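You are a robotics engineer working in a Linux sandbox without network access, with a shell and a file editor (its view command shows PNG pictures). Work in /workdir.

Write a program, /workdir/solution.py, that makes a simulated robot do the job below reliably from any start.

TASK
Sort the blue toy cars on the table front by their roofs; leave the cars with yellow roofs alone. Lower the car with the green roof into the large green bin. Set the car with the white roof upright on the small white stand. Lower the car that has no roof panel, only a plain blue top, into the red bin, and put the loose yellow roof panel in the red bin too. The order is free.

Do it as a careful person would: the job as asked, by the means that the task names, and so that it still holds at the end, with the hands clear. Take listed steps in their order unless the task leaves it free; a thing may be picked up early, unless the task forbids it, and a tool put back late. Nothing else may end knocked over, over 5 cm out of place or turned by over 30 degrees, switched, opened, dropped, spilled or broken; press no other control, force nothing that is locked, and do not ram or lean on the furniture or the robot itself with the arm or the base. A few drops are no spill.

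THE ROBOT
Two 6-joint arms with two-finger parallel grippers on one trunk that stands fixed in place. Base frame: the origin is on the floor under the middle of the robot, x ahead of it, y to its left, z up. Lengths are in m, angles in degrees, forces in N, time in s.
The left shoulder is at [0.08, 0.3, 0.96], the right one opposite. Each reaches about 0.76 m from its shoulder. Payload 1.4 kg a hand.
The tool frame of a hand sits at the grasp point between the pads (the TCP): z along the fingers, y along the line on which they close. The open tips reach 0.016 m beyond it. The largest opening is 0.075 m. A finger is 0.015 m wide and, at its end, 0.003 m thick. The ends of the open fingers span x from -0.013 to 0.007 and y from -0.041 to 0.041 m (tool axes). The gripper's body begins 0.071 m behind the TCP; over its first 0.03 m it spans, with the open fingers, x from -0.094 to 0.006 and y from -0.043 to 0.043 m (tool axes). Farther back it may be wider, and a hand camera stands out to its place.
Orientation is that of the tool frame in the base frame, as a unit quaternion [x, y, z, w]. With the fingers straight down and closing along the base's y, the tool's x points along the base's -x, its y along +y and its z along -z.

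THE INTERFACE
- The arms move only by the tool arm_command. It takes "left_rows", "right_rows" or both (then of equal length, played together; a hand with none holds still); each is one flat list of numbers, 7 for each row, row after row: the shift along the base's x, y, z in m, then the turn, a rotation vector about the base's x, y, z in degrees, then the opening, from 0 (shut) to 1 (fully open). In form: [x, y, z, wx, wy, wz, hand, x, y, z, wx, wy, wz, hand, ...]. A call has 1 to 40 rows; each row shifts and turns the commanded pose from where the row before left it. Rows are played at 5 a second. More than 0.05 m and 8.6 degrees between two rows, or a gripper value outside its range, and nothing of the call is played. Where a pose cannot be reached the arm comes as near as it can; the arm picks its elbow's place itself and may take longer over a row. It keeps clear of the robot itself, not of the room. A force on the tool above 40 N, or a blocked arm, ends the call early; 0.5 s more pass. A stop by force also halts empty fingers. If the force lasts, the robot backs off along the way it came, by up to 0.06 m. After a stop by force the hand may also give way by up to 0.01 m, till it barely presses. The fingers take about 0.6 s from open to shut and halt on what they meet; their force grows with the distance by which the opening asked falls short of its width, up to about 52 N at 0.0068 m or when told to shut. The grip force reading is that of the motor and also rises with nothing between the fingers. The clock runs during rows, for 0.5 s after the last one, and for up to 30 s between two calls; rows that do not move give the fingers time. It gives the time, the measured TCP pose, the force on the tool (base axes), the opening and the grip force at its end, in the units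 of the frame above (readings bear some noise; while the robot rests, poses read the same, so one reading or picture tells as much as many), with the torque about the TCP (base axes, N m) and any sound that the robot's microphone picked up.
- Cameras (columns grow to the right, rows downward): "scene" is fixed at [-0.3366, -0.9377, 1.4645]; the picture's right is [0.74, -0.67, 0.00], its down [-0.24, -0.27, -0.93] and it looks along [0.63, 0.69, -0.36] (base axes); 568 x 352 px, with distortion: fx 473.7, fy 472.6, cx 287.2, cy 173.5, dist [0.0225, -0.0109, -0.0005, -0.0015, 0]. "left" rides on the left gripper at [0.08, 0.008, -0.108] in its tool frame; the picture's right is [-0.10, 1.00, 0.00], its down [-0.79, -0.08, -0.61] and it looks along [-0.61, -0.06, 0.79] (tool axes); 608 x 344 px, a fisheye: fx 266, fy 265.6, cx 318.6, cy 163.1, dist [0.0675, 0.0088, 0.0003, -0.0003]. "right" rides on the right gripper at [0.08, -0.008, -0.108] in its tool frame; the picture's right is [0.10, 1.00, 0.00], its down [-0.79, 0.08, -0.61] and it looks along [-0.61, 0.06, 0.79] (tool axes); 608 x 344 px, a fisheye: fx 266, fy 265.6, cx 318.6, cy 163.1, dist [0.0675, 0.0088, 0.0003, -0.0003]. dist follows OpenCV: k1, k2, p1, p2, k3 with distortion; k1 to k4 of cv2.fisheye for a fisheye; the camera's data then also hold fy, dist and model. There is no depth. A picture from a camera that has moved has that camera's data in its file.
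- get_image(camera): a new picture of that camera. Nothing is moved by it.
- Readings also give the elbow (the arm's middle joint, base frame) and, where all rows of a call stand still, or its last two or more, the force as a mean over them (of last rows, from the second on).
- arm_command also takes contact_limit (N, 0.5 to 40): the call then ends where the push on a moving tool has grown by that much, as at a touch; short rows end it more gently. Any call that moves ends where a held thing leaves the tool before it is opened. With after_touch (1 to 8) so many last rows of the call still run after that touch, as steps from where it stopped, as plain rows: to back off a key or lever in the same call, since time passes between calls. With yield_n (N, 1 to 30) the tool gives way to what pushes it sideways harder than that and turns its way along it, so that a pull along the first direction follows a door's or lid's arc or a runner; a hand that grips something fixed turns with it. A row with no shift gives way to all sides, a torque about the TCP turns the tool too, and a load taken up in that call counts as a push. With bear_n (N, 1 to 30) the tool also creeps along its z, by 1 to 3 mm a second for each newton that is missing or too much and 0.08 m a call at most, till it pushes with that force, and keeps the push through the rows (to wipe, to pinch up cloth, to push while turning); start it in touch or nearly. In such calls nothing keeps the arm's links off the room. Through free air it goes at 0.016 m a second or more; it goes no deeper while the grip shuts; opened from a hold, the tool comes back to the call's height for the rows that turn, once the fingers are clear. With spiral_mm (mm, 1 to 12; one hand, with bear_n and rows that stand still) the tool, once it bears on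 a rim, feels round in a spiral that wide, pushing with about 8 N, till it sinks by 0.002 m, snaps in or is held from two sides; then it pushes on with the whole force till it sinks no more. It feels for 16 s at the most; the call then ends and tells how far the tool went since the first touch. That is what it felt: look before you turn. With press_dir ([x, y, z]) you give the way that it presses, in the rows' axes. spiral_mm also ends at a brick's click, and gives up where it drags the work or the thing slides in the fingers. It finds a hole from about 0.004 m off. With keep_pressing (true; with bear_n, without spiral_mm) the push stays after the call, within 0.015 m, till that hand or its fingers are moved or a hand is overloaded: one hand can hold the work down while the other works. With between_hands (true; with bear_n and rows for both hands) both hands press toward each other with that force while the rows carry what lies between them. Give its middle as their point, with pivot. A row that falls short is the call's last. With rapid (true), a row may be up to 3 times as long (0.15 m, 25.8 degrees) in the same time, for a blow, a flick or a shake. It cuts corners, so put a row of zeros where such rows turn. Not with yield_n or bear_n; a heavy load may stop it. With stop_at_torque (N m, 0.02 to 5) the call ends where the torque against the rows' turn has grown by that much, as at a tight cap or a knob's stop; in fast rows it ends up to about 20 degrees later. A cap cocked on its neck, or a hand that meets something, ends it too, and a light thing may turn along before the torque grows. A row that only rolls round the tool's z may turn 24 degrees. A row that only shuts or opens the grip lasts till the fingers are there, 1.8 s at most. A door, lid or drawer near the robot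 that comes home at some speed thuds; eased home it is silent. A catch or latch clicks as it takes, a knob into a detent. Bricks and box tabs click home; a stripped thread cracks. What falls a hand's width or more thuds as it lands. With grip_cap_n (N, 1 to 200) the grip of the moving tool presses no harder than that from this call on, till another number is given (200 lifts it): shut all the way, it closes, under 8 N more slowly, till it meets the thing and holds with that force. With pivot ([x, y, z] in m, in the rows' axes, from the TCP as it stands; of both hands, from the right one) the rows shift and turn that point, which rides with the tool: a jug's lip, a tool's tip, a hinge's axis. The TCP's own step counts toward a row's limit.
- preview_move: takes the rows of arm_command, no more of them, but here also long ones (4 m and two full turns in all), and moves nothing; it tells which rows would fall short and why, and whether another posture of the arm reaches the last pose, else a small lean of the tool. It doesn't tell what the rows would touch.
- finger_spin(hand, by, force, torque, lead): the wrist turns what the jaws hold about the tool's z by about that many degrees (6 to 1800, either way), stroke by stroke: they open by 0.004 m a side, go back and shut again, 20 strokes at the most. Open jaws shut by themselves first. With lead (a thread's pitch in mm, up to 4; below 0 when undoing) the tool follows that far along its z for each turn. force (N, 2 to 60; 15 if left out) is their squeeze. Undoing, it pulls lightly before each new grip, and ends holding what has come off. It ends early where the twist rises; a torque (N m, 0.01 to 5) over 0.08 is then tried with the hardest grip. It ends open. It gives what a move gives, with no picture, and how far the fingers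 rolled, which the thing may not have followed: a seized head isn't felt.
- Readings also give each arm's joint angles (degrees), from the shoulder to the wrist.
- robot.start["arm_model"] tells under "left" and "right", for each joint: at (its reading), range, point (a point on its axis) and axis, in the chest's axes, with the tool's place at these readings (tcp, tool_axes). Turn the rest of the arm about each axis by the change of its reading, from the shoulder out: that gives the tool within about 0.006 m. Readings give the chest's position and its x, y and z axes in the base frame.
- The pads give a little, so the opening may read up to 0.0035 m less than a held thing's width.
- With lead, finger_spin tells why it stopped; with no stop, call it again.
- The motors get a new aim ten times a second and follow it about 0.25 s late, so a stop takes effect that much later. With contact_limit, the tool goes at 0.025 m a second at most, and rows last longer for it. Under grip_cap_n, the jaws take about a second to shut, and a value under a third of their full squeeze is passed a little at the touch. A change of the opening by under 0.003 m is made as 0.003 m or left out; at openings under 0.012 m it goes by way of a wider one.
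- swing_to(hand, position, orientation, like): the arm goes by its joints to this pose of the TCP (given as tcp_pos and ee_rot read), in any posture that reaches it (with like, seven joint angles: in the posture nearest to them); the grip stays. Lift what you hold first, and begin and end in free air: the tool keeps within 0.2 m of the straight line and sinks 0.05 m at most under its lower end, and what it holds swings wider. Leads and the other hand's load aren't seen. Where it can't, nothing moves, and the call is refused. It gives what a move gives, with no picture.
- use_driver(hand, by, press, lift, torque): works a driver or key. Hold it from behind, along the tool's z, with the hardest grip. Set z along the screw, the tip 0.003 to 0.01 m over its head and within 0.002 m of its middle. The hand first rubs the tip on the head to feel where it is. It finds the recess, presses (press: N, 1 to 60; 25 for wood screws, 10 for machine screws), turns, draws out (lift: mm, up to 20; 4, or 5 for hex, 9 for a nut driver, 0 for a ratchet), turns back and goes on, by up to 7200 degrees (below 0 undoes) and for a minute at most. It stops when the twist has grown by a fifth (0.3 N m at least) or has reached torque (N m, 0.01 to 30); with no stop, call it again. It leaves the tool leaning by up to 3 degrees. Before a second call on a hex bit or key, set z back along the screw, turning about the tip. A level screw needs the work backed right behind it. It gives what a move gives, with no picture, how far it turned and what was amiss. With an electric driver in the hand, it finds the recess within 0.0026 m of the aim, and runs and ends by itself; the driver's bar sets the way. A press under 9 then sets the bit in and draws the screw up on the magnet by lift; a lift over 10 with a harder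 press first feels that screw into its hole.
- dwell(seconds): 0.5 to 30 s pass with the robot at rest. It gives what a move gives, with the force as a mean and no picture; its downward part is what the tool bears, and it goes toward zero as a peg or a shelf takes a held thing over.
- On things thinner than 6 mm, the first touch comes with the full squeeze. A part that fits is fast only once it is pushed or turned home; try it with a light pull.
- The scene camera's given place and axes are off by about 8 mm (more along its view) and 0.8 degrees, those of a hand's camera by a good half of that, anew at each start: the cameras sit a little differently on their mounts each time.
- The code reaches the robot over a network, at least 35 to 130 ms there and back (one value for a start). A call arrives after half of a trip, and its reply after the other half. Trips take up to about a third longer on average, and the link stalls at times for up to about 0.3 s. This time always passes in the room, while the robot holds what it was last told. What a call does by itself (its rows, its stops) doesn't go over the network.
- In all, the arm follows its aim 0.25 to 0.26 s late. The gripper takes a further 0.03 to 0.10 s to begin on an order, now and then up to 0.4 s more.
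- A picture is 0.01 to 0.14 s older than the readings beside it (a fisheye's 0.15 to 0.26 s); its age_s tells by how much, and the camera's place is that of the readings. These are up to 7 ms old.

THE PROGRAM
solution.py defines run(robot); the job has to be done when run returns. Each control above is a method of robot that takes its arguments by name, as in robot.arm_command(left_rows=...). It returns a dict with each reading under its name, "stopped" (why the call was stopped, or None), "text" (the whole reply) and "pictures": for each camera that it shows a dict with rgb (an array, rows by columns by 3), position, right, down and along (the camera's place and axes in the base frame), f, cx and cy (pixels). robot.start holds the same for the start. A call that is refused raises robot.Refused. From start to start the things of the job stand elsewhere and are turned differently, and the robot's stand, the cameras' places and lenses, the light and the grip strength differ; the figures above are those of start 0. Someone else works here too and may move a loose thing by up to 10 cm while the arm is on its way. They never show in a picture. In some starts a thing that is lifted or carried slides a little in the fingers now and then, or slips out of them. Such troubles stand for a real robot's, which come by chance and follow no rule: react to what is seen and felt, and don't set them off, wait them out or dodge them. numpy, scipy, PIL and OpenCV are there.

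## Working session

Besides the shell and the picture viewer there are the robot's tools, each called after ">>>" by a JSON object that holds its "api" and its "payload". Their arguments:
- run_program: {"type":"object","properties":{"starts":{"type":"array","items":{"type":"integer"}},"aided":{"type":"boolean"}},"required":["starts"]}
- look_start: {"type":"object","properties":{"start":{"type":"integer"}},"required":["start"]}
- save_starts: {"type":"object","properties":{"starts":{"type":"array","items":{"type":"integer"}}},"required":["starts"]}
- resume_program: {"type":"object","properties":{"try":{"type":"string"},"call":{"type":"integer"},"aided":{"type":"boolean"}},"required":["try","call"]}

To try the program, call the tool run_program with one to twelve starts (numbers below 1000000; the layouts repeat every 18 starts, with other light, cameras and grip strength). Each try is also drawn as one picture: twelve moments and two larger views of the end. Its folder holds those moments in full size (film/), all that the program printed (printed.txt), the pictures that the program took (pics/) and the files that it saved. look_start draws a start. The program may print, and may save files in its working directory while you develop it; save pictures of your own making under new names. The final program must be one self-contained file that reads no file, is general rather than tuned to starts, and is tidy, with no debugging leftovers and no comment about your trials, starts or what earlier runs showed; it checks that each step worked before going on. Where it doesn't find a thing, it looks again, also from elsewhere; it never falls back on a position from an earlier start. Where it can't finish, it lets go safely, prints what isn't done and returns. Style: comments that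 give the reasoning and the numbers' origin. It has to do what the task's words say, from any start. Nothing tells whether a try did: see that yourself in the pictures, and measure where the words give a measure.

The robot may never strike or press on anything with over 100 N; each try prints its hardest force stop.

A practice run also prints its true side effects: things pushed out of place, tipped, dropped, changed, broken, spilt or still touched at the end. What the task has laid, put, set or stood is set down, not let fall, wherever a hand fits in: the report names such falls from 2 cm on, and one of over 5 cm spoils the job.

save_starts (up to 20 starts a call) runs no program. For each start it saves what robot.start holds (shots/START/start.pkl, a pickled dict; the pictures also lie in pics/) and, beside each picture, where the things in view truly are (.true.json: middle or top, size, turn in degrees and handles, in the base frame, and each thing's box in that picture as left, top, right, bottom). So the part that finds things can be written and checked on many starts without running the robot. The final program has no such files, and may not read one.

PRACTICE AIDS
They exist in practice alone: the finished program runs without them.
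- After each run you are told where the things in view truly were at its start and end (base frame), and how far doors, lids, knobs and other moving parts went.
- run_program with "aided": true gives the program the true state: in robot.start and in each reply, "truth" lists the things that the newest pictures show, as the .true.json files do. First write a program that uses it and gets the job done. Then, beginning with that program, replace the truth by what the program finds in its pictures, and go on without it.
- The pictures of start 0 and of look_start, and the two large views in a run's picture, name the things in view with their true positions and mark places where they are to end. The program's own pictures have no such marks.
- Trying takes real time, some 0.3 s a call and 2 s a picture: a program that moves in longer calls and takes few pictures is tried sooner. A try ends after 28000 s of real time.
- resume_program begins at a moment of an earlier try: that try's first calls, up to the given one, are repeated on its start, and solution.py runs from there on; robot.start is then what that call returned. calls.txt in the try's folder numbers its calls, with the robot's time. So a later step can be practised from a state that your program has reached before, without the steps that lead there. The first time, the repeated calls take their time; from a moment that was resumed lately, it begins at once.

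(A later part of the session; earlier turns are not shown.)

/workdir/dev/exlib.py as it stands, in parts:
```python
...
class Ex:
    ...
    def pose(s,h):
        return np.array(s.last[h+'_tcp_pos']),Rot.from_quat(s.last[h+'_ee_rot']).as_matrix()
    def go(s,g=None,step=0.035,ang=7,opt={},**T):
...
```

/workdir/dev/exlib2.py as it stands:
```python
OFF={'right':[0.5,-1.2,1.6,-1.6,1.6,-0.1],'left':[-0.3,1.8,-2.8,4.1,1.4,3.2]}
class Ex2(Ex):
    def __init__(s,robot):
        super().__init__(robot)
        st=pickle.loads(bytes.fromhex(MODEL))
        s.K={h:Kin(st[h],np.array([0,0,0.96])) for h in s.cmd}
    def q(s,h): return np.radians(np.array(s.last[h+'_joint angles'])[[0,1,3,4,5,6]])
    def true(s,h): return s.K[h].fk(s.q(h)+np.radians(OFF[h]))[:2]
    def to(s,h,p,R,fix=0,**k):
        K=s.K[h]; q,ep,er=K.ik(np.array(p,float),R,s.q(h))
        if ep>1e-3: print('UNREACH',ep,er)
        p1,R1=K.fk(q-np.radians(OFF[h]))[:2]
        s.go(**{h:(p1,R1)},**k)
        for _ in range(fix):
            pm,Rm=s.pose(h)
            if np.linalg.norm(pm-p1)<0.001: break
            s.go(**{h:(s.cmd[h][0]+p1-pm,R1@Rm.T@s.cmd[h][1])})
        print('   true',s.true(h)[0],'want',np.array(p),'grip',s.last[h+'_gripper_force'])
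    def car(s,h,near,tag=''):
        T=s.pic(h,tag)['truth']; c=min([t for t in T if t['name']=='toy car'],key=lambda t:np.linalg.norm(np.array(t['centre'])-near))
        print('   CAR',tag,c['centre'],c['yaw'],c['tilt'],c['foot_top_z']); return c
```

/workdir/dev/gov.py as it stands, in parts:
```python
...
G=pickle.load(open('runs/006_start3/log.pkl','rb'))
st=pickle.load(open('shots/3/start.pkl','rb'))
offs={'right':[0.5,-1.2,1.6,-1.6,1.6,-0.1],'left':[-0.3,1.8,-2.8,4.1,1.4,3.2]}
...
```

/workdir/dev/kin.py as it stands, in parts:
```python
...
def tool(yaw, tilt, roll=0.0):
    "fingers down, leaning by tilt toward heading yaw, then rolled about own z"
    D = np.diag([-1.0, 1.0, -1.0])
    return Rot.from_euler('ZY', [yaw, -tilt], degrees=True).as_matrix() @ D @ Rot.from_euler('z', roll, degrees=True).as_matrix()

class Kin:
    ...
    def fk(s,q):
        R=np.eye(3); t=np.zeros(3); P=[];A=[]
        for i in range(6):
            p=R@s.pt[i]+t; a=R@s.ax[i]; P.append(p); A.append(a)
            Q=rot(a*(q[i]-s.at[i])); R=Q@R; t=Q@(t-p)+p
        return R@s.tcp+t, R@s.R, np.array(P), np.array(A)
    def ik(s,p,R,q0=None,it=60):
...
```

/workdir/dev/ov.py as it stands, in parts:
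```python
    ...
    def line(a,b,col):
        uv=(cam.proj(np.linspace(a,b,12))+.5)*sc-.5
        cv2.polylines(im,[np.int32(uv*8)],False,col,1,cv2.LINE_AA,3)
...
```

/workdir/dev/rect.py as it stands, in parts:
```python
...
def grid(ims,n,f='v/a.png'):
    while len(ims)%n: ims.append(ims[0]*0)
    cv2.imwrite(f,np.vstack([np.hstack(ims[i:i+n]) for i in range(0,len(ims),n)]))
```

View /workdir/v/a.png

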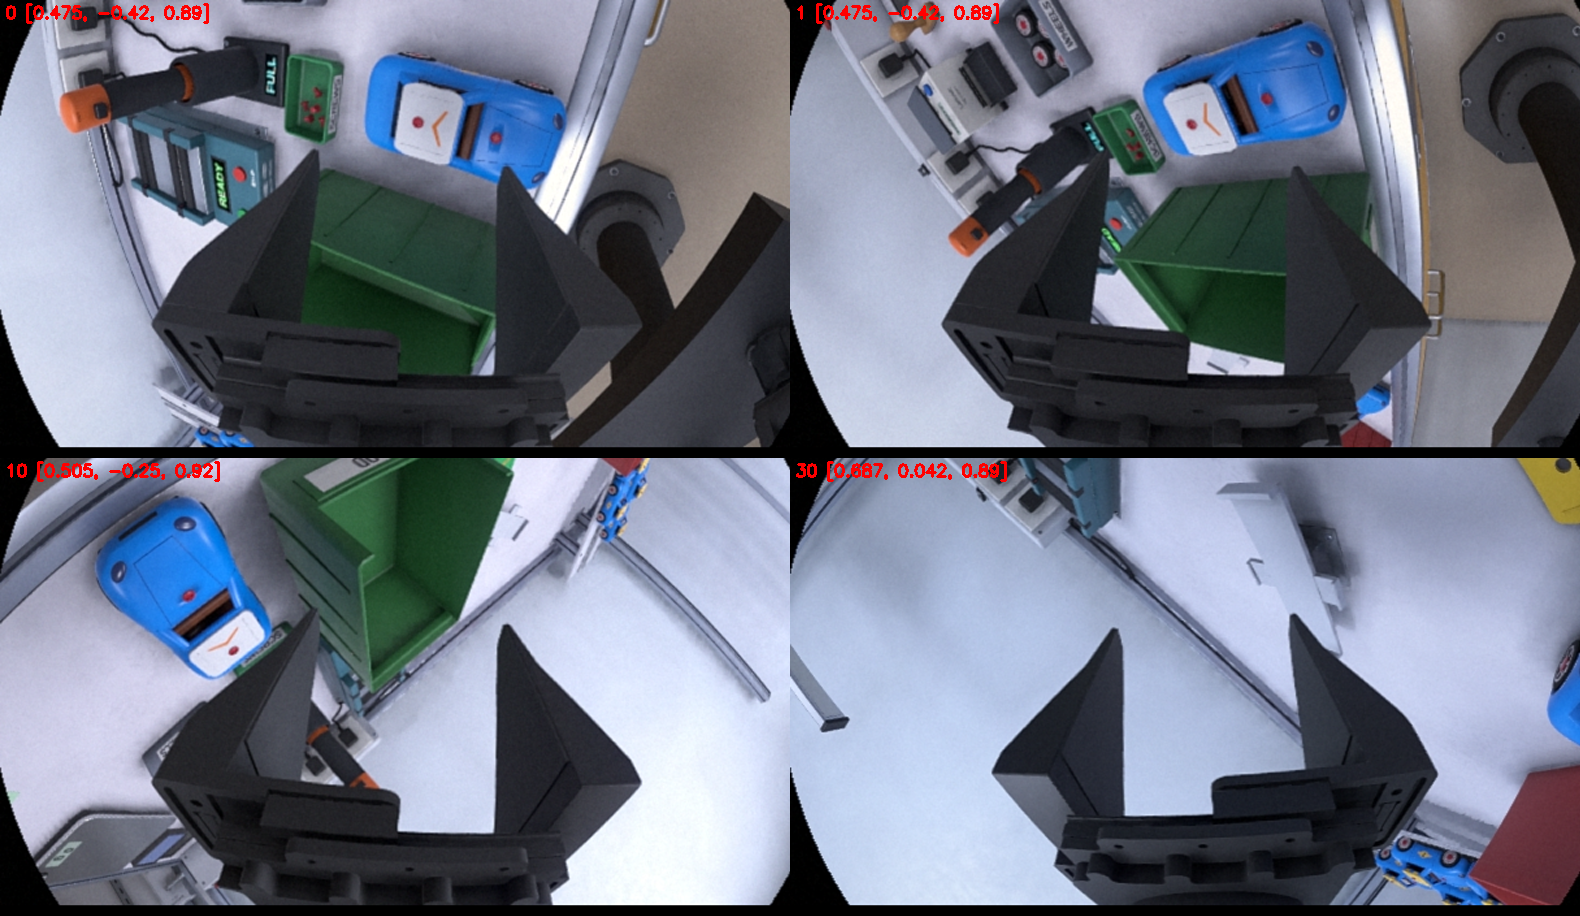

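```bash
cd /workdir; df -h . | tail -1; du -sh runs; ls runs/007_start3/pics | head -5; head -12 runs/007_start3/calls.txt; cat dev/e4.py
cat > dev/e5.py <<'E'
def run(robot):
    e=Ex2(robot); rng=np.random.default_rng(1); D=[]
    H=('left','right')
    def rec(tag,qc):
        D.append(dict(tag=tag,qc={h:qc[h].copy() for h in qc},read={k:v for k,v in e.last.items() if k not in('pictures','truth','arm_model','text')}))
    def goq(qc,tag,**k):
        import io,contextlib
        with contextlib.redirect_stdout(io.StringIO()):
            e.go(**{h:e.K[h].fk(qc[h])[:2] for h in qc},**k)
        rec(tag,qc)
    def wander(q0,tag,n):
        qc={h:q0[h].copy() for h in q0}; goq(qc,tag)
        for i in range(n):
            s=np.radians([0.4,1.2,3.0][i%3])*np.array([1,0.7,0.7,1.5,1.5,1.5])
            qc={h:q0[h]+0.6*(qc[h]-q0[h])+s*rng.uniform(-1,1,6) if i%3==2 else qc[h]+s*rng.uniform(-1,1,6) for h in q0}
            goq(qc,tag)
        e.last=robot.dwell(seconds=3); rec(tag+' dwell',qc)
    for h,y in(('left',0.3),('right',-0.3)):
        p,R=e.pose(h); e.go(**{h:(np.r_[p[:2],max(p[2],1.02)],R)})
    for x,z,t in[(0.3,1.1,30),(0.5,1.1,45),(0.7,1.08,75)]:
        q0={h:e.K[h].ik(np.array([x,0.3 if h=='left' else -0.3,z]),tool(0,t),e.q(h))[0] for h in H}
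        wander(q0,'free%.1f'%x,15)
    h='right'
    e.to(h,[0.40,-0.15,1.08],tool(0,35))
    c=e.car(h,[0.475,-0.095,0.885]); p=np.array(c['centre'])+[0.012,0,0.0255]
    e.to(h,p+[0,0,0.05],tool(0,35)); e.to(h,p,tool(0,35),fix=2)
    e.go(g=0,**{h:e.cmd[h]}); e.go(g=0,**{h:e.cmd[h]}); e.to(h,p+[-0.02,0,0.12],tool(0,35))
    for x,y,z,t in[(0.35,-0.1,1.1,35),(0.52,-0.1,1.1,50),(0.68,-0.1,1.09,78)]:
        q0={h:e.K[h].ik(np.array([x,y,z]),tool(15,t),e.q(h))[0]}
        wander(q0,'load%.1f'%x,12)
    e.to(h,p+[0,0,0.1],tool(0,35)); e.to(h,p+[0,0,0.005],tool(0,35)); e.go(g=1,**{h:e.cmd[h]}); e.to(h,p+[-0.03,0,0.1],tool(0,35))
    pickle.dump(D,open('ident.pkl','wb'))
E
cat dev/kin.py dev/model3.py dev/exlib.py dev/exlib2.py dev/e5.py > solution.py
```

```text
/dev/vda        252G  1.6G   80G   2% /
107M	runs
000_left.json
000_left.png
000_right.json
000_right.png
000_scene.json
1 1.2 s arm_command
2 3.0 s arm_command
3 4.4 s arm_command
4 5.6 s arm_command
5 6.6 s arm_command
6 7.5 s arm_command
7 8.5 s arm_command
8 9.5 s arm_command
9 9.6 s get_image
10 11.3 s arm_command
11 12.3 s arm_command
12 12.4 s get_image
def run(robot):
    e=Ex2(robot); A=np.array
    e.go(**{h:(e.cmd[h][0]*[1,1,0]+[0,0,1.03],tool(0,12)) for h in e.cmd})
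    def trial(h,p,R,lift=0.06,tag=''):
        p=A(p)
        e.to(h,p+[0,0,0.05],R,g=1); e.to(h,p+[0,0,0.012],R,fix=1); e.to(h,p,R,fix=2,step=0.005)
        e.car(h,p,tag+' open')
        e.go(**{h:e.cmd[h]},g=0); e.go(**{h:e.cmd[h]}); e.car(h,p,'shut')
        e.to(h,p+[0,0,lift],R); e.car(h,p,'lifted')
        r=robot.dwell(seconds=2); print(r[h+'_wrist_force'],r[h+'_gripper_width']); e.car(h,p,'dwelt'); e.pic('scene')
        e.to(h,p+[0,0,0.01],R,fix=1)
        c=e.cmd[h]; e.go(**{h:(c[0]-[0,0,0.03],c[1])},step=0.003,opt=dict(contact_limit=5)); print('   true',e.true(h)[0]); e.car(h,p,'down')
        e.cmd[h]=e.pose(h)
        e.go(**{h:e.cmd[h]},g=1); e.go(**{h:e.cmd[h]}); e.car(h,p,'released')
        e.to(h,p+[0,0,0.06],R)
    e.to('right',[0.40,-0.43,1.0],tool(0,25))
    trial('right',[0.488,-0.42,0.911],tool(0,25),tag='lat25')
    trial('right',[0.482,-0.42,0.910],tool(0,58),tag='lat58')
    e.to('right',[0.35,-0.43,1.03],tool(0,30))
    u=A([np.cos(np.radians(-133.3)),np.sin(np.radians(-133.3)),0]); v=A([-u[1],u[0],0]); c=A([0.4695,0.1615,0])
    e.to('left',[0.38,0.2,1.0],tool(-43,40))
    trial('left',c-0.015*u-0.008*v+[0,0,0.913],tool(-43.3,55),tag='side55')
    e.save()
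```

>>> {"api": "run_program", "payload": {"starts": [3], "aided": true}}

```text
start 3: the program ran to its end; ended at 134 s after 107 calls; force stops 0; side effects: none; picture: runs/008_start3/film.png
truly, at the start (base frame, m): toy car middle [0.475, -0.095, 0.885], turned -90.0 degrees; good parts bin middle [0.505, -0.25, 0.912], turned -90.0 degrees; toy car middle [0.475, -0.42, 0.885], turned -90.0 degrees; car stand top [0.687, 0.042, 0.888], turned -35.0 degrees; toy car middle [0.47, 0.161, 0.885], turned -43.0 degrees; reject bin middle [0.512, 0.415, 0.912], turned -150.0 degrees; car roof middle [0.488, 0.06, 0.853], turned -90.0 degrees; front right wheel middle [0.41, 0.151, 0.867], turned to 0.3 degrees (shut 0.0, open 360.0); rear right wheel middle [0.478, 0.223, 0.867], turned to 0.3 degrees (shut 0.0, open 360.0); front left wheel middle [0.426, -0.457, 0.867], turned to 0.0 degrees (shut 0.0, open 360.0); car roof middle [0.492, -0.42, 0.911], turned -90.0 degrees; front left wheel middle [0.463, 0.1, 0.867], turned to 0.3 degrees (shut 0.0, open 360.0); rear left wheel middle [0.532, 0.173, 0.867], turned to 0.3 degrees (shut 0.0, open 360.0); rear left wheel middle [0.526, -0.457, 0.867], turned to 0.0 degrees (shut 0.0, open 360.0); front left wheel middle [0.473, 0.575, 0.878], turned to 0.1 degrees (shut 0.0, open 360.0); car roof middle [0.532, 0.611, 0.933], turned -90.0 degrees
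truly, at the end (base frame, m): toy car middle [0.474, -0.094, 0.885], turned -90.0 degrees; good parts bin middle [0.505, -0.25, 0.912], turned -90.0 degrees; toy car middle [0.475, -0.42, 0.885], turned -90.0 degrees; car stand top [0.687, 0.042, 0.888], turned -35.0 degrees; toy car middle [0.47, 0.161, 0.885], turned -43.0 degrees; reject bin middle [0.512, 0.415, 0.912], turned -150.0 degrees; car roof middle [0.488, 0.06, 0.853], turned -90.0 degrees; car roof middle [0.492, -0.094, 0.911], turned -90.0 degrees; roof screw middle [0.498, -0.094, 0.912], turned -90.0 degrees; bonnet screw middle [0.441, -0.094, 0.893], turned -90.0 degrees; front right wheel middle [0.425, -0.058, 0.867], turned to -15.2 degrees (shut 0.0, open 360.0); front left wheel middle [0.426, -0.131, 0.867], turned to -43.3 degrees (shut 0.0, open 360.0); rear right wheel middle [0.525, -0.057, 0.867], turned to 10.5 degrees (shut 0.0, open 360.0); front left wheel middle [0.463, 0.1, 0.867], turned to 0.3 degrees (shut 0.0, open 360.0); bonnet screw middle [0.447, 0.137, 0.893], turned -43.0 degrees; front right wheel middle [0.41, 0.151, 0.867], turned to 0.3 degrees (shut 0.0, open 360.0)
truly, parts that move: front right wheel turns from 0 (shut) to 360 (open) degrees: 0.3 at the start, -18.8 to 0.3 on the way, -15.2 at the end; rear right wheel turns from 0 (shut) to 360 (open) degrees: 0.3 at the start, -20.3 to 19.3 on the way, 10.5 at the end; front left wheel turns from 0 (shut) to 360 (open) degrees: 0 at the start, 0 to 0 on the way, 0 at the end; front left wheel turns from 0 (shut) to 360 (open) degrees: 0.3 at the start, 0.3 to 0.3 on the way, 0.3 at the end; rear left wheel turns from 0 (shut) to 360 (open) degrees: 0.3 at the start, 0.3 to 0.3 on the way, 0.3 at the end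; rear left wheel turns from 0 (shut) to 360 (open) degrees: 0 at the start, 0 to 0 on the way, 0 at the end; front left wheel turns from 0 (shut) to 360 (open) degrees: 0.1 at the start, 0.1 to 0.1 on the way, 0.1 at the end; front right wheel turns from 0 (shut) to 360 (open) degrees: 0.3 at the start, 0.3 to 0.3 on the way, 0.3 at the end
left t 1.0 p [0.3076 0.2998 1.0327] err [ 0.  -0.2  0.1] [0. 0. 0.] F [0.2, 0.5, 0.8] w 0.075 None []
right t 2.0 p [ 0.2379 -0.4615  1.0337] err [0. 0. 0.] [0. 0. 0.] F [-0.1, 0.7, 0.5] w 0.075 None []
right t 67.0 p [ 0.4026 -0.1473  1.0759] err [ 2.9325  1.2405 -2.7982] [0.0245 0.6672 0.1105] F [-1.9, -2.2, -3.7] w 0.075 None []
   true [ 0.4032 -0.1485  1.0774] want [ 0.4  -0.15  1.08] grip 0.2
   CAR  [0.475, -0.095, 0.885] -90.0 0 [0.857, 0.912]
right t 68.9 p [ 0.4855 -0.098   0.956 ] err [-1.7122 -3.7453 -1.4046] [-0.0909  0.7637  0.1935] F [-5.0, -3.6, -1.9] w 0.075 None []
   true [ 0.485  -0.0986  0.9594] want [ 0.487  -0.095   0.9605] grip 0.1
right t 70.1 p [ 0.4892 -0.0942  0.9125] err [ 1.7659 -0.0666  5.2917] [ 0.4935 -0.3223  0.2415] F [1.4, -0.5, 1.3] w 0.075 None []
right t 71.1 p [ 0.4878 -0.0946  0.9079] err [ 2.1318 -0.5332  5.9834] [ 0.6123 -0.2817  0.1336] F [0.7, 0.3, 1.7] w 0.075 None []
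   true [ 0.4869 -0.0951  0.9107] want [ 0.487  -0.095   0.9105] grip 0.1
right t 72.3 p [ 0.4924 -0.0941  0.9118] err [ 6.7318 -0.0332  9.8834] [ 0.5672 -1.4779 -0.1207] F [-1.6, -0.6, 2.0] w 0.0559 None []
right t 73.3 p [ 0.4924 -0.0941  0.9118] err [ 6.7318 -0.0332  9.8834] [ 0.5672 -1.4779 -0.1207] F [-1.5, -1.8, 2.5] w 0.0559 None []
right t 74.9 p [ 0.4677 -0.0989  1.015 ] err [  0.8774  -4.6129 -12.6181] [-1.0443  2.3044 -0.0854] F [-0.7, -1.5, -3.8] w 0.0559 None []
   true [ 0.4678 -0.0999  1.0179] want [ 0.467  -0.095   1.0305] grip 51.7
right t 129.9 p [ 0.4853 -0.0978  0.9957] err [ -1.5806  -3.3647 -11.6428] [-1.0689  1.5949  0.2657] F [5.6, 2.4, 0.0] w 0.0559 None []
   true [ 0.4855 -0.0985  0.9991] want [ 0.487  -0.095   1.0105] grip 52.2
right t 131.3 p [ 0.4871 -0.0945  0.914 ] err [-0.3169 -0.3573  1.7617] [-0.3425  0.5104  0.2364] F [1.0, 0.1, 1.5] w 0.0559 None []
   true [ 0.4868 -0.0957  0.9169] want [ 0.487  -0.095   0.9155] grip 52.1
right t 132.5 p [ 0.4882 -0.0942  0.9142] err [ 0.7831 -0.0573  1.9617] [-0.1996  0.1815  0.1571] F [1.3, 1.3, 1.4] w 0.0748 None []
right t 134.0 p [ 0.4578 -0.0926  1.0022] err [ 0.7997  1.4899 -5.6896] [-0.1438  0.7394  0.1721] F [-4.8, -4.2, -3.8] w 0.0748 None []
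   true [ 0.4575 -0.0933  1.0052] want [ 0.457  -0.095   1.0105] grip 0.0
```

```bash
cd /workdir; cat > dev/ident.py <<'E'
import sys,pickle; sys.path.insert(0,'dev')
from kin import *
import matplotlib; matplotlib.use('Agg'); import matplotlib.pyplot as plt
np.set_printoptions(precision=2,suppress=True,linewidth=170,floatmode='fixed')
D=pickle.load(open('runs/008_start3/ident.pkl','rb')); st=pickle.load(open('shots/3/start.pkl','rb'))
fig,ax=plt.subplots(4,6,figsize=(17,10))
for r,(h,ld) in enumerate([('left','free'),('right','free'),('right','load')]):
    K=Kin(st['arm_model'][h],np.array([0,0,.96]))
    E=[d for d in D if h in d['qc'] and d['tag'].startswith(ld)]
    q=np.array([np.array(d['read'][h+'_joint angles'])[[0,1,3,4,5,6]] for d in E]); qc=np.degrees([d['qc'][h] for d in E])
    col=[{'3':0,'5':1,'7':2}[d['tag'][6]] for d in E]
    tau=[]
    for a in q:
        p,R,P,A=K.fk(np.radians(a)); tau.append((np.cross(p-P,[0,0,-1])*A).sum(1))
    tau=np.array(tau)
    for j in range(6):
        ax[r,j].scatter(np.clip(qc[1:,j]-q[:-1,j],-4,4),(qc-q)[1:,j],c=col[1:],s=12); ax[r,j].grid(); ax[r,j].set_title('%s %s J%d'%(h,ld,j+1))
        if r==2: ax[3,j].scatter(tau[:,j],(qc-q)[:,j],c=col,s=12); ax[3,j].grid()
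    for i,d in enumerate(E):
        if 'dwell' in d['tag']: print(h,d['tag'],q[i],q[i]-q[i-1])
plt.tight_layout(); plt.savefig('v/a.png',dpi=90)
E
python dev/ident.py
```

```text
Traceback (most recent call last):
  File "/workdir/dev/ident.py", line 3, in <module>
    import matplotlib; matplotlib.use('Agg'); import matplotlib.pyplot as plt
    ^^^^^^^^^^^^^^^^^
ModuleNotFoundError: No module named 'matplotlib'
```

```bash
cd /workdir; cat > dev/plot.py <<'E'
import numpy as np, cv2
def scatter(x,y,c=None,title='',w=270,h=220,xl=None,yl=None):
    im=np.full((h,w,3),255,np.uint8); x=np.asarray(x,float); y=np.asarray(y,float)
    xl=xl or (min(x.min(),0),max(x.max(),0)); yl=yl or (min(y.min(),0),max(y.max(),0))
    X=lambda v:int(10+(v-xl[0])/(xl[1]-xl[0]+1e-9)*(w-20)); Y=lambda v:int(h-10-(v-yl[0])/(yl[1]-yl[0]+1e-9)*(h-45))
    cv2.line(im,(X(0),30),(X(0),h),(190,)*3); cv2.line(im,(0,Y(0)),(w,Y(0)),(190,)*3)
    P=[(200,0,0),(0,150,0),(0,0,220),(0,150,200),(150,0,150),(0,0,0)]
    for i in range(len(x)): cv2.circle(im,(X(x[i]),Y(y[i])),2,P[(c[i] if c is not None else 0)%6],-1)
    cv2.putText(im,title,(3,12),0,0.42,(0,0,0)); cv2.putText(im,'x %.2f..%.2f y %.2f..%.2f'%(*xl,*yl),(3,26),0,0.4,(0,0,0))
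    cv2.rectangle(im,(0,0),(w-1,h-1),(0,0,0)); return im
E
python - <<'E'
import re
s=open('dev/ident.py').read()
s=s.replace("import matplotlib; matplotlib.use('Agg'); import matplotlib.pyplot as plt","from plot import *").replace("fig,ax=plt.subplots(4,6,figsize=(17,10))","ax=[[0]*6 for _ in range(4)]")
s=s.replace("ax[r,j].scatter(np.clip(qc[1:,j]-q[:-1,j],-4,4),(qc-q)[1:,j],c=col[1:],s=12); ax[r,j].grid(); ax[r,j].set_title('%s %s J%d'%(h,ld,j+1))","ax[r][j]=scatter(np.clip(qc[1:,j]-q[:-1,j],-4,4),(qc-q)[1:,j],col[1:],'%s %s J%d'%(h,ld,j+1))")
s=s.replace("ax[3,j].scatter(tau[:,j],(qc-q)[:,j],c=col,s=12); ax[3,j].grid()","ax[3][j]=scatter(tau[:,j],(qc-q)[:,j],col)")
s=s.replace("plt.tight_layout(); plt.savefig('v/a.png',dpi=90)","cv2.imwrite('v/a.png',np.vstack([np.hstack(a) for a in ax]))")
open('dev/ident.py','w').write(s)
E
python dev/ident.py
```

```text
left free0.3 dwell [ -1.00 -16.00  95.10  76.40  91.60   2.20] [-0.10  0.00  0.00  0.00  0.00  0.00]
left free0.5 dwell [-0.50  8.50 74.30 54.80 89.30 -3.10] [0.00 0.10 0.00 0.00 0.10 0.00]
left free0.7 dwell [-0.50 35.00 68.20  4.50 94.20 -5.00] [ 0.00  0.00  0.00 -0.10  0.00  0.00]
right free0.3 dwell [  0.70 -18.90  92.30  74.60  91.60  -3.30] [ 0.00  0.00 -0.10  0.00  0.00  0.00]
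right free0.5 dwell [-4.00  8.00 74.20 50.40 93.40 -6.50] [0.00 0.00 0.10 0.00 0.00 0.00]
right free0.7 dwell [-1.90 36.00 69.80  4.70 85.40  4.80] [0.00 0.10 0.00 0.00 0.00 0.00]
right load0.3 dwell [ 38.50   0.50  81.20  67.40 104.10  19.40] [0.00 0.00 0.00 0.00 0.00 0.00]
right load0.5 dwell [25.30 21.70 68.00 47.70 98.90 11.20] [0.00 0.00 0.00 0.00 0.00 0.00]
right load0.7 dwell [19.30 36.60 65.60  0.10 99.80 -2.90] [0.00 0.10 0.00 0.10 0.00 0.00]
```

View /workdir/v/a.png

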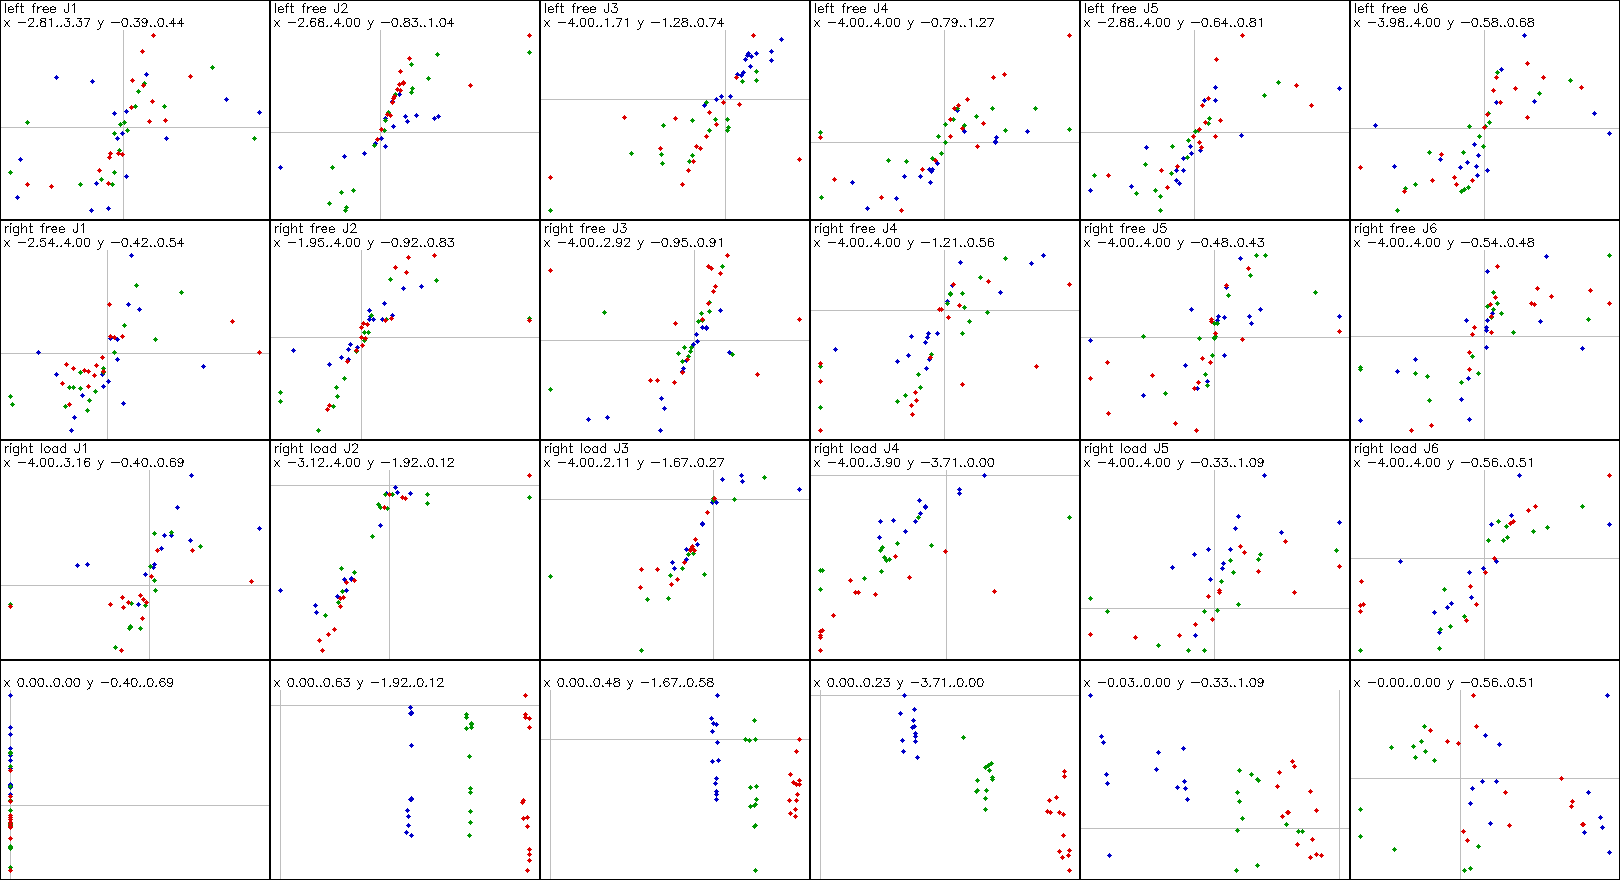

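```bash
cd /workdir; python - <<'E'
import cv2,numpy as np
ims=[]
for s in [0,1,2,4,5,6,7,8,9,10,12,13,14,15,16,17,18,19,20,26]:
    a=cv2.imread(f'shots/{s}/pics/000_{"left" if s%2 else "right"}.png'); a=cv2.resize(a,None,fx=0.66,fy=0.66,interpolation=cv2.INTER_AREA); cv2.putText(a,str(s),(5,18),0,0.6,(0,0,255),2); ims.append(a)
cv2.imwrite('v/a.png',np.vstack([np.hstack(ims[i:i+4]) for i in range(0,20,4)]))
E
```

```text
(no output)
```

View /workdir/v/a.png

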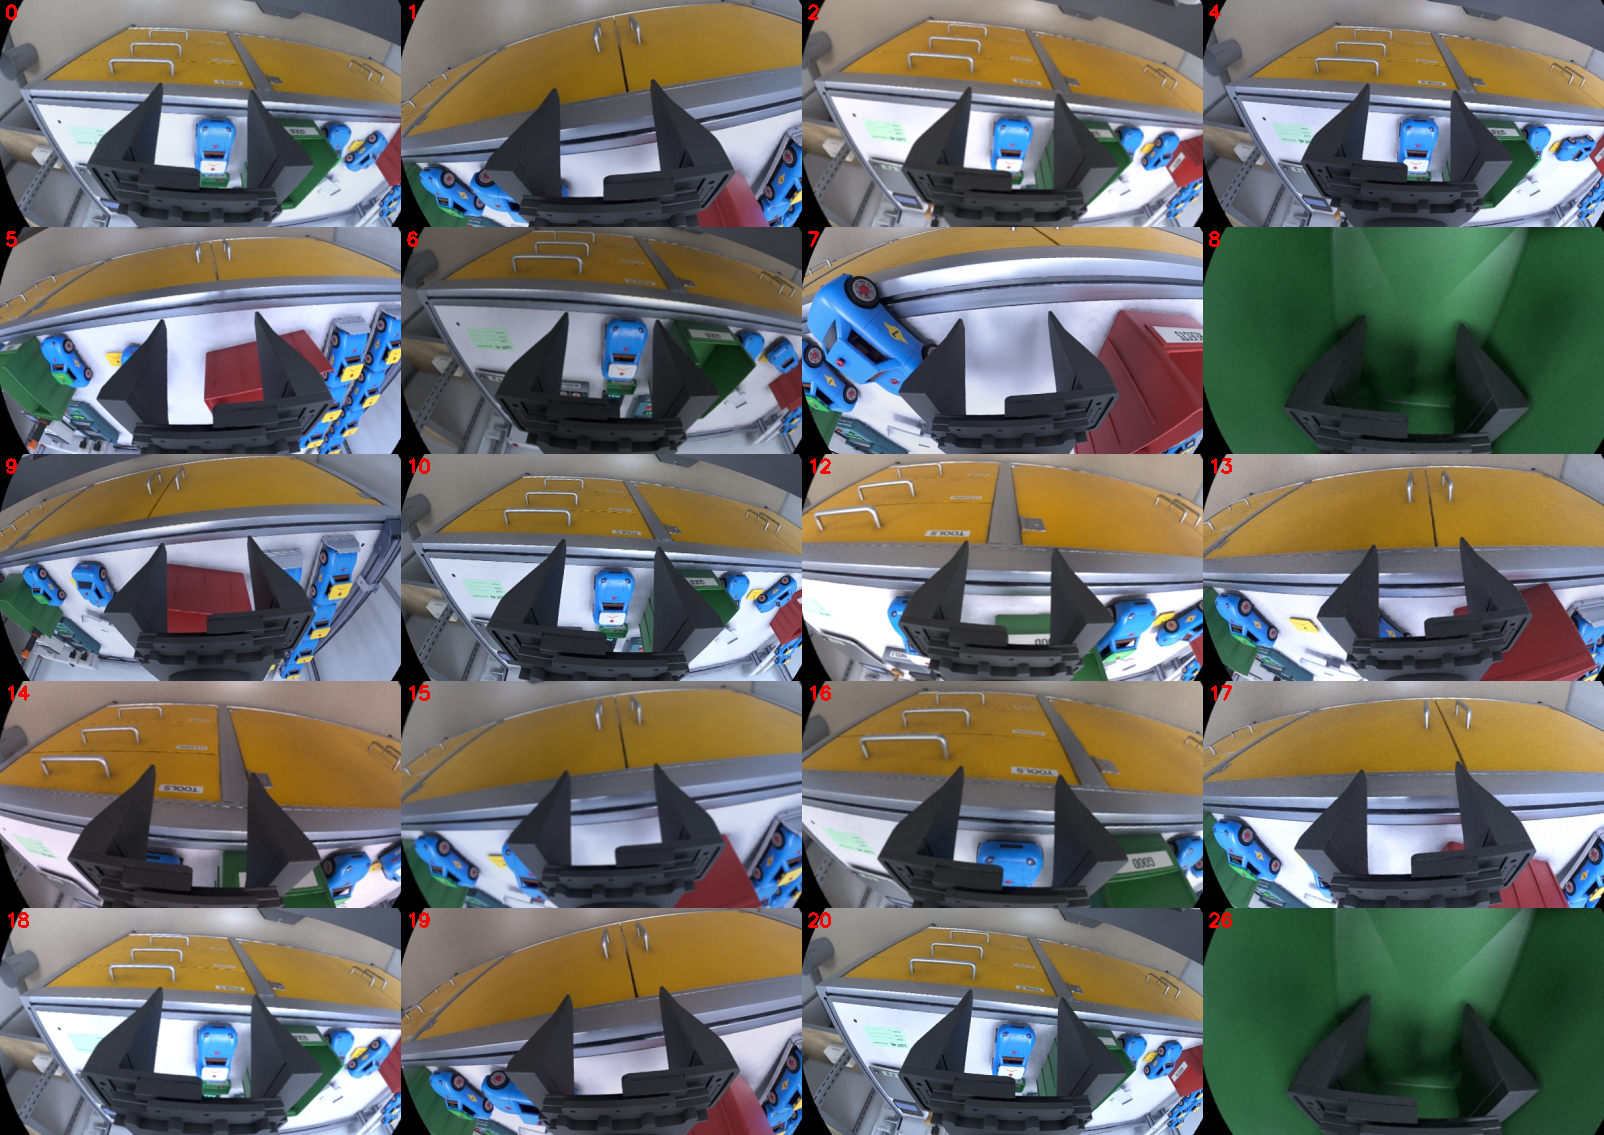

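```bash
cd /workdir; python - <<'E'
import pickle,numpy as np
np.set_printoptions(precision=3,suppress=True,linewidth=200)
for s in list(range(11))+[47]+list(range(12,18)):
    d=pickle.load(open(f'shots/{s}/start.pkl','rb'))
    print(s,*[(np.array(d[h+'_tcp_pos']),np.round(np.array(d[h+'_joint angles'])[[0,1,3,4,5,6]]).astype(int),d[h+'_gripper_width']) for h in('left','right')])
d=pickle.load(open('shots/3/start.pkl','rb'))
print(d['arm_model']['left']); print(d['chest position'],d['chest axes'])
p=d['pictures']['left']; print({k:v for k,v in p.items() if k!='rgb'})
E
```

```text
0 (array([0.306, 0.303, 1.033]), array([ 0,  5, 87, 88, 90,  0]), 0.075) (array([ 0.239, -0.462,  1.034]), array([-36,   1,  91,  87,  90, -36]), 0.075)
1 (array([0.397, 0.299, 0.885]), array([ 0, 27, 93, 60, 90,  0]), 0.0749) (array([ 0.306, -0.298,  0.884]), array([  0,   8, 118,  54,  90,   0]), 0.0749)
2 (array([0.306, 0.3  , 1.032]), array([ 0,  5, 88, 87, 90,  0]), 0.0752) (array([ 0.238, -0.463,  1.035]), array([-36,   1,  91,  88,  90, -36]), 0.0752)
3 (array([0.308, 0.3  , 1.033]), array([ 0,  5, 87, 87, 90,  0]), 0.075) (array([ 0.238, -0.462,  1.034]), array([-36,   1,  91,  88,  90, -36]), 0.075)
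4 (array([0.308, 0.298, 1.033]), array([ 0,  5, 87, 87, 90,  0]), 0.0749) (array([ 0.238, -0.462,  1.034]), array([-36,   1,  91,  88,  90, -36]), 0.0749)
5 (array([0.306, 0.3  , 1.032]), array([ 0,  5, 88, 88, 90,  0]), 0.075) (array([ 0.237, -0.46 ,  1.034]), array([-36,   2,  91,  88,  90, -36]), 0.075)
6 (array([0.306, 0.3  , 1.033]), array([ 0,  5, 87, 88, 90,  0]), 0.075) (array([ 0.238, -0.461,  1.034]), array([-36,   1,  91,  88,  90, -36]), 0.075)
7 (array([0.396, 0.298, 0.886]), array([ 0, 27, 93, 60, 90,  0]), 0.0751) (array([ 0.292, -0.376,  0.884]), array([-15,   7, 119,  54,  90, -15]), 0.0751)
8 (array([0.236, 0.463, 1.035]), array([-36,   1,  91,  88,  91, -36]), 0.075) (array([ 0.497, -0.299,  0.876]), array([ 0, 52, 53, 74, 90,  0]), 0.075)
9 (array([0.234, 0.46 , 1.034]), array([-36,   2,  91,  88,  90, -36]), 0.075) (array([ 0.293, -0.378,  0.885]), array([-16,   7, 119,  53,  90, -16]), 0.075)
10 (array([0.306, 0.299, 1.032]), array([ 0,  5, 88, 87, 90,  0]), 0.0749) (array([ 0.239, -0.462,  1.034]), array([-36,   1,  91,  87,  90, -36]), 0.0749)
47 (array([0.237, 0.463, 1.034]), array([-36,   1,  91,  88,  90, -36]), 0.075) (array([ 0.298, -0.38 ,  0.887]), array([-16,   7, 118,  53,  90, -16]), 0.075)
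12 (array([0.388, 0.222, 0.885]), array([12, 26, 94, 60, 90, 12]), 0.075) (array([ 0.304, -0.301,  0.884]), array([  0,   8, 118,  54,  91,   0]), 0.075)
13 (array([0.298, 0.246, 0.884]), array([ 11,   8, 119,  54,  90,  11]), 0.0749) (array([ 0.499, -0.298,  0.877]), array([ 0, 52, 53, 74, 90,  0]), 0.0749)
14 (array([0.307, 0.303, 0.885]), array([  0,   8, 118,  54,  90,   0]), 0.075) (array([ 0.307, -0.3  ,  0.884]), array([  0,   8, 118,  53,  90,   0]), 0.075)
15 (array([0.307, 0.3  , 0.885]), array([  0,   8, 118,  54,  90,   0]), 0.0751) (array([ 0.306, -0.302,  0.884]), array([  0,   8, 118,  53,  90,   0]), 0.0751)
16 (array([0.398, 0.3  , 0.885]), array([ 0, 27, 93, 60, 90,  0]), 0.075) (array([ 0.292, -0.376,  0.884]), array([-16,   7, 119,  54,  90, -16]), 0.075)
17 (array([0.307, 0.3  , 0.885]), array([  0,   8, 118,  53,  90,   0]), 0.075) (array([ 0.292, -0.378,  0.884]), array([-16,   7, 119,  54,  90, -15]), 0.075)
{'at': [0.33, 4.87, 0.0, 87.4, 87.27, 90.39, -0.23], 'range': [[-148.0, 173.0], [-88.0, 118.0], [0.0, 0.0], [2.0, 175.0], [-88.0, 88.0], [2.0, 178.0], [-118.0, 118.0]], 'point': [[0.06, 0.3, -0.0409], [0.08, 0.2999, 0.0], [0.08, 0.2999, 0.0], [0.1024, 0.2997, 0.263], [0.3496, 0.2983, 0.3133], [0.3897, 0.2981, 0.2396], [0.3505, 0.2986, 0.204]], 'axis': [[0.0, 0.0, -1.0], [0.0058, 1.0, 0.0], [0.0, 0.0, 0.0], [0.0058, 1.0, 0.0], [0.0058, 1.0, 0.0], [1.0, -0.0058, 0.008], [-0.0081, -0.0068, 0.9999]], 'slides': [False, False, False, False, False, False, False], 'tcp': [0.3076, 0.2999, 0.0726], 'tool_axes': [[-0.9999, 0.0097, -0.008], [0.0097, 0.9999, 0.0069], [0.0081, 0.0068, -0.9999]]}
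[0.0, -0.0001, 0.96] [[1.0, 0.0, 0.0], [0.0, 1.0, 0.0], [0.0, 0.0, 1.0]]
{'position': array([0.227, 0.307, 1.139]), 'right': array([0.105, 0.994, 0.008]), 'down': array([ 0.782, -0.088,  0.617]), 'along': array([ 0.614, -0.059, -0.787]), 'f': 266.0, 'cx': 318.6, 'cy': 163.1, 'fy': 265.6, 'dist': array([ 0.068,  0.009,  0.   , -0.   ]), 'model': 'fisheye', 'age_s': 0.202}
```

```bash
mkdir -p /workdir/src && cd /workdir && cat > src/00_head.py <<'E'
"""Sorts the toy cars on the bench by their roofs."""
import cv2
import numpy as np
from scipy.ndimage import map_coordinates
from scipy.spatial import ConvexHull
from scipy.spatial.transform import Rotation

HANDS = ('left', 'right')
MM = 0.001
DEG = np.pi / 180
BENCH = 0.85  # height of the bench top, the level that everything is referred to


class Trouble(Exception):
    """A step could not be done; the text says why."""
E
cat > src/10_geometry.py <<'E'


# ---------------------------------------------------------------- geometry
# Poses are 4 x 4 matrices. All helpers also take whole arrays of them.

def norm(v):
    return np.linalg.norm(v, axis=-1)


def unit(v):
    return v / (norm(v)[..., None] + 1e-12)


def pose_of(step):
    """The pose with this shift (first three numbers) and rotation vector (last three)."""
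    step = np.asarray(step, float)
    pose = np.zeros(step.shape[:-1] + (4, 4))
    turn = Rotation.from_rotvec(step[..., 3:].reshape(-1, 3)).as_matrix()
    pose[..., :3, :3] = turn.reshape(step.shape[:-1] + (3, 3))
    pose[..., :3, 3] = step[..., :3]
    pose[..., 3, 3] = 1
    return pose


def step_of(pose):
    """The inverse of pose_of."""
    turn = Rotation.from_matrix(pose[..., :3, :3].reshape(-1, 3, 3)).as_rotvec()
    return np.concatenate([pose[..., :3, 3], turn.reshape(pose.shape[:-2] + (3,))], -1)


def pose_from(position, axes):
    pose = np.eye(4)
    pose[:3, :3] = Rotation.from_matrix(np.transpose(axes)).as_matrix()
    pose[:3, 3] = position
    return pose


def upright(x, y, z, heading):
    x, y, z, heading = np.broadcast_arrays(x, y, z, heading)
    return pose_of(np.stack([x, y, z, 0 * x, 0 * x, heading], -1))


def leaning(x, y, z, heading, lean):
    """A hand with its fingers down, then leant so that they point toward the heading."""
    lean = np.asarray(lean, float)[..., None]
    return upright(x, y, z, heading) @ pose_of((np.pi - lean) * [0, 0, 0, 0, 1, 0])


def heading_of(pose):
    return np.arctan2(pose[..., 1, 0], pose[..., 0, 0])


def inverse(pose):
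    back = np.zeros_like(pose)
    back[..., :3, :3] = pose[..., :3, :3].swapaxes(-1, -2)
    back[..., :3, 3:] = -back[..., :3, :3] @ pose[..., :3, 3:]
    back[..., 3, 3] = 1
    return back


def moved(pose, points):
    return points @ pose[..., :3, :3].swapaxes(-1, -2) + pose[..., None, :3, 3]


def gap(goal, pose):
    """Shift and turn, in the base's axes, that lead from the pose to the goal."""
    change = goal @ inverse(pose)
    change[..., :3, 3] = goal[..., :3, 3] - pose[..., :3, 3]
    return step_of(change)


def minimise(misfit, x, rounds, longest=0.25):
    """Levenberg-Marquardt on each row of x at once. Returns the rows and their squared misfits."""
    x = np.array(x, float)
    eye, nudge = np.eye(x.shape[1]), 2e-4
    damping = np.full(len(x), 10.0)
    now = misfit(x[:, None])[:, 0]
    for _ in range(rounds):
        slope = (misfit(x[:, None] + nudge * eye) - now[:, None]) / nudge
        step = -np.linalg.solve(slope @ slope.swapaxes(1, 2) + damping[:, None, None] * eye,
                                slope @ now[..., None])[..., 0]
        step *= np.minimum(1, longest / (np.abs(step).max(1, keepdims=True) + 1e-12))
        trial = misfit((x + step)[:, None])[:, 0]
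        better = norm(trial) < norm(now)
        x[better] += step[better]
        now[better] = trial[better]
        damping = np.where(better, damping / 3, damping * 8)
    return x, norm(now) ** 2
E
cat > src/20_arm.py <<'E'


# ---------------------------------------------------------------- the arms

JOINTS = [0, 1, 3, 4, 5, 6]  # the third of the seven listed joints does not move
STIFFNESS = np.array([80, 80, 80, 10, 10, 10.0])  # N m/rad, from the sag under a load
DEAD_BAND = np.array([0.2, 0.65, 0.6, 0.4, 0.3, 0.3]) * DEG  # lead that overcomes friction
STRAIGHT_ELBOW = 14 * DEG  # the elbow's reading with the arm stretched
LEVER = np.array([1, 1, 1, 0.15, 0.15, 0.15])  # a turn counts as the shift it gives at 0.15 m


class Arm:
    """One arm's kinematics, and its motion along paths of joint angles."""

    def __init__(self, robot, hand):
        self.robot, self.hand = robot, hand
        start = robot.start
        model = start['arm_model'][hand]
        chest = pose_from(start['chest position'], start['chest axes'])
        self.home = np.array(model['at'])[JOINTS] * DEG
        self.limits = np.array(model['range'])[JOINTS].T * DEG
        self.limits[0, 2] = STRAIGHT_ELBOW
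        self.points = moved(chest, np.array(model['point'])[JOINTS])
        self.axes = unit(np.array(model['axis'])[JOINTS] @ chest[:3, :3].T)
        self.home_tool = chest @ pose_from(model['tcp'], model['tool_axes'])
        self.twists = np.zeros((6, 4, 4))
        self.twists[:, :3, :3] = np.cross(np.eye(3), self.axes[:, None])
        self.twists[:, :3, 3] = np.cross(self.points, self.axes)

        self.read(start)
        picture = start['pictures'][hand]
        self.mount = inverse(self.reading) @ pose_from(
            picture['position'], [picture['right'], picture['down'], picture['along']])
        self.aim = self.reading  # the commanded pose, from which the next row starts
        self.goal = self.q  # the joint angles last asked for
        self.side = np.zeros(6, int)  # which way each joint last moved
        self.lead = np.outer([0, 1, -1], DEAD_BAND)  # by side; refined as the arm works
        self.opening = 1.0
        self.weight, self.weight_at = 0.0, np.zeros(3)  # the load, and where in the tool it acts

    def links(self, q):
        """How each link has been displaced from the model's posture at these joint angles."""
        turn = (q - self.home)[..., None, None]
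        links = np.eye(4) + np.sin(turn) * self.twists + (1 - np.cos(turn)) * (self.twists @ self.twists)
        for joint in range(1, 6):
            links[..., joint, :, :] = links[..., joint - 1, :, :] @ links[..., joint, :, :]
        return links

    def tool(self, q):
        return self.links(q)[..., 5, :, :] @ self.home_tool

    def read(self, reply):
        """Takes the readings over. The tool's pose is read finer than the joints, so it refines them."""
        axes = Rotation.from_quat(reply[self.hand + '_ee_rot']).as_matrix().T
        self.reading = pose_from(reply[self.hand + '_tcp_pos'], axes)
        self.width = reply[self.hand + '_gripper_width']
        rough = np.array(reply[self.hand + '_joint angles'])[JOINTS] * DEG
        self.q = minimise(lambda q: np.concatenate(
            [gap(self.reading, self.tool(q)) * LEVER / (0.15 * MM), (q - rough) / (0.3 * DEG)], -1),
            [rough], 2)[0][0]

    def aim_for(self, q):
        """The command that brings the soft joints to rest at q, against friction and the load."""
        links = self.links(q)
        centre = moved(links[5] @ self.home_tool, self.weight_at[None])
        axes = (links[:, :3, :3] @ self.axes[..., None])[..., 0]
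        points = moved(links, self.points[:, None])[:, 0]
        torque = (np.cross(centre - points, [0, 0, self.weight]) * axes).sum(1)
        return self.tool(np.clip(q + self.lead[self.side, range(6)] + torque / STIFFNESS, *self.limits))

    def play(self, aims, **options):
        """Sends the poses as rows, cut to the 0.05 m and 8.6 degrees that a row may have."""
        rows = []
        for aim in aims:
            step = gap(aim, self.aim)
            parts = 1 + int(max(norm(step[:3]) / 0.045, norm(step[3:]) / (8 * DEG)))
            rows += [[*step[:3] / parts, *step[3:] / DEG / parts, self.opening]] * parts
            self.aim = aim
        for first in range(0, len(rows), 40):
            flat = np.ravel(rows[first:first + 40]).tolist()
            reply = self.robot.arm_command(**{self.hand + '_rows': flat}, **options)
            self.read(reply)
            if reply['stopped']:
                self.take_stand()
                raise Trouble(f"the {self.hand} arm was stopped: {reply['stopped']}")

    def take_stand(self):
        """After a stop the commanded pose is not known. swing_to sets it outright."""

    def follow(self, path, pace=1.0):
        """Goes through the postures, at about 0.12 m/s and 25 degrees/s times the pace."""
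        aims, last = [], self.q
        for corner in path:
            shift = norm(gap(self.tool(corner), self.tool(last))[:3])
            parts = 1 + int(max(shift / 0.025, np.abs(corner - last).max() / (5 * DEG)) / pace)
            self.side = np.where(np.abs(corner - last) > 0.1 * DEG, np.sign(corner - last), self.side).astype(int)
            aims += [self.aim_for(q) for q in np.linspace(last, corner, parts + 1)[1:]]
            last = corner
        self.goal = last
        self.play(aims + aims[-1:])

    def settle(self, within=1.0 * MM, tries=4):
        """Corrects what friction has left of the way to the goal. For free air only."""
        for _ in range(tries):
            if norm(gap(self.tool(self.goal), self.reading) * [1, 1, 1, 0.08, 0.08, 0.08]) < within:
                break
            short = self.goal - self.q
            self.lead[self.side, range(6)] += np.clip(short, -0.6 * DEG, 0.6 * DEG) * (self.side != 0)
            self.follow([self.goal])

    def grip(self, opening):
        self.opening = opening
        self.play([self.aim] * 4)
E
cat > dev/rec.py <<'E'


# ---- development only: records every call and reply
import pickle as _pickle, traceback as _tb, time as _time
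np.set_printoptions(precision=3, suppress=True, linewidth=170)
class _Rec:
    def __init__(s, robot):
        s._r = robot; s.Refused = robot.Refused; s.start = robot.start; s.log = [('start', {}, s._pack(robot.start))]
    def _pack(s, r):
        r = dict(r)
        if r.get('pictures'):
            r['pictures'] = {c: {**p, 'rgb': cv2.imencode('.png', p['rgb'])[1]} for c, p in r['pictures'].items()}
        return r
    def __getattr__(s, name):
        f = getattr(s._r, name)
        def call(**k):
            try: r = f(**k)
            except s.Refused as e:
                s.log.append((name, k, ('refused', str(e)))); raise
            s.log.append((name, k, s._pack(r))); return r
        return call
_run = run
def run(robot):
    rec = _Rec(robot)
    try: _run(rec)
    except Exception: _tb.print_exc()
    _pickle.dump(rec.log, open('rec.pkl', 'wb'))
E
cat > dev/e6.py <<'E'


def run(robot):
    arms={h:Arm(robot,h) for h in HANDS}
    def ik(a,T,w=np.ones(6),q=None):
        f=lambda q:np.concatenate([gap(T,a.tool(q))*LEVER*w/MM,np.maximum(a.limits[0]+np.array([3,3,12,3,3,3])*DEG-q,0)*500,np.maximum(q-a.limits[1]+3*DEG,0)*500],-1)
        return minimise(f,[a.q if q is None else q],25)[0][0]
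    for a in arms.values():
        T=a.reading.copy(); path=[a.q]
        while T[2,3]<1.03:
            T[2,3]+=0.02; path.append(ik(a,T,np.array([1,1,1,.1,.1,.1]),path[-1]))
        a.follow(path)
    out=[]
    for h,s in(('left',1),('right',-1)):
        a=arms[h]
        for r,z,head,lean in [(0.24,1.13,20,27),(0.26,1.14,-15,30),(0.36,1.12,-45,33),(0.50,1.07,-28,48)]:
            head*=s*DEG
            q=ik(a,leaning(0.06+r*np.cos(head),s*0.3+r*np.sin(head),z,head,lean*DEG)); a.follow([q]); e=[]
            for k in range(3):
                e.append(norm(gap(a.tool(q),a.reading)[:3])/MM); a.settle(tries=1)
            robot.get_image(camera=h); out.append(np.round(e,1))
        a.follow([ik(a,leaning(0.3,s*0.3,1.13,0,30*DEG))])
    print(*out)
E
cat src/00_head.py src/10_geometry.py src/20_arm.py dev/e6.py dev/rec.py > solution.py
```

```text
(no output)
```

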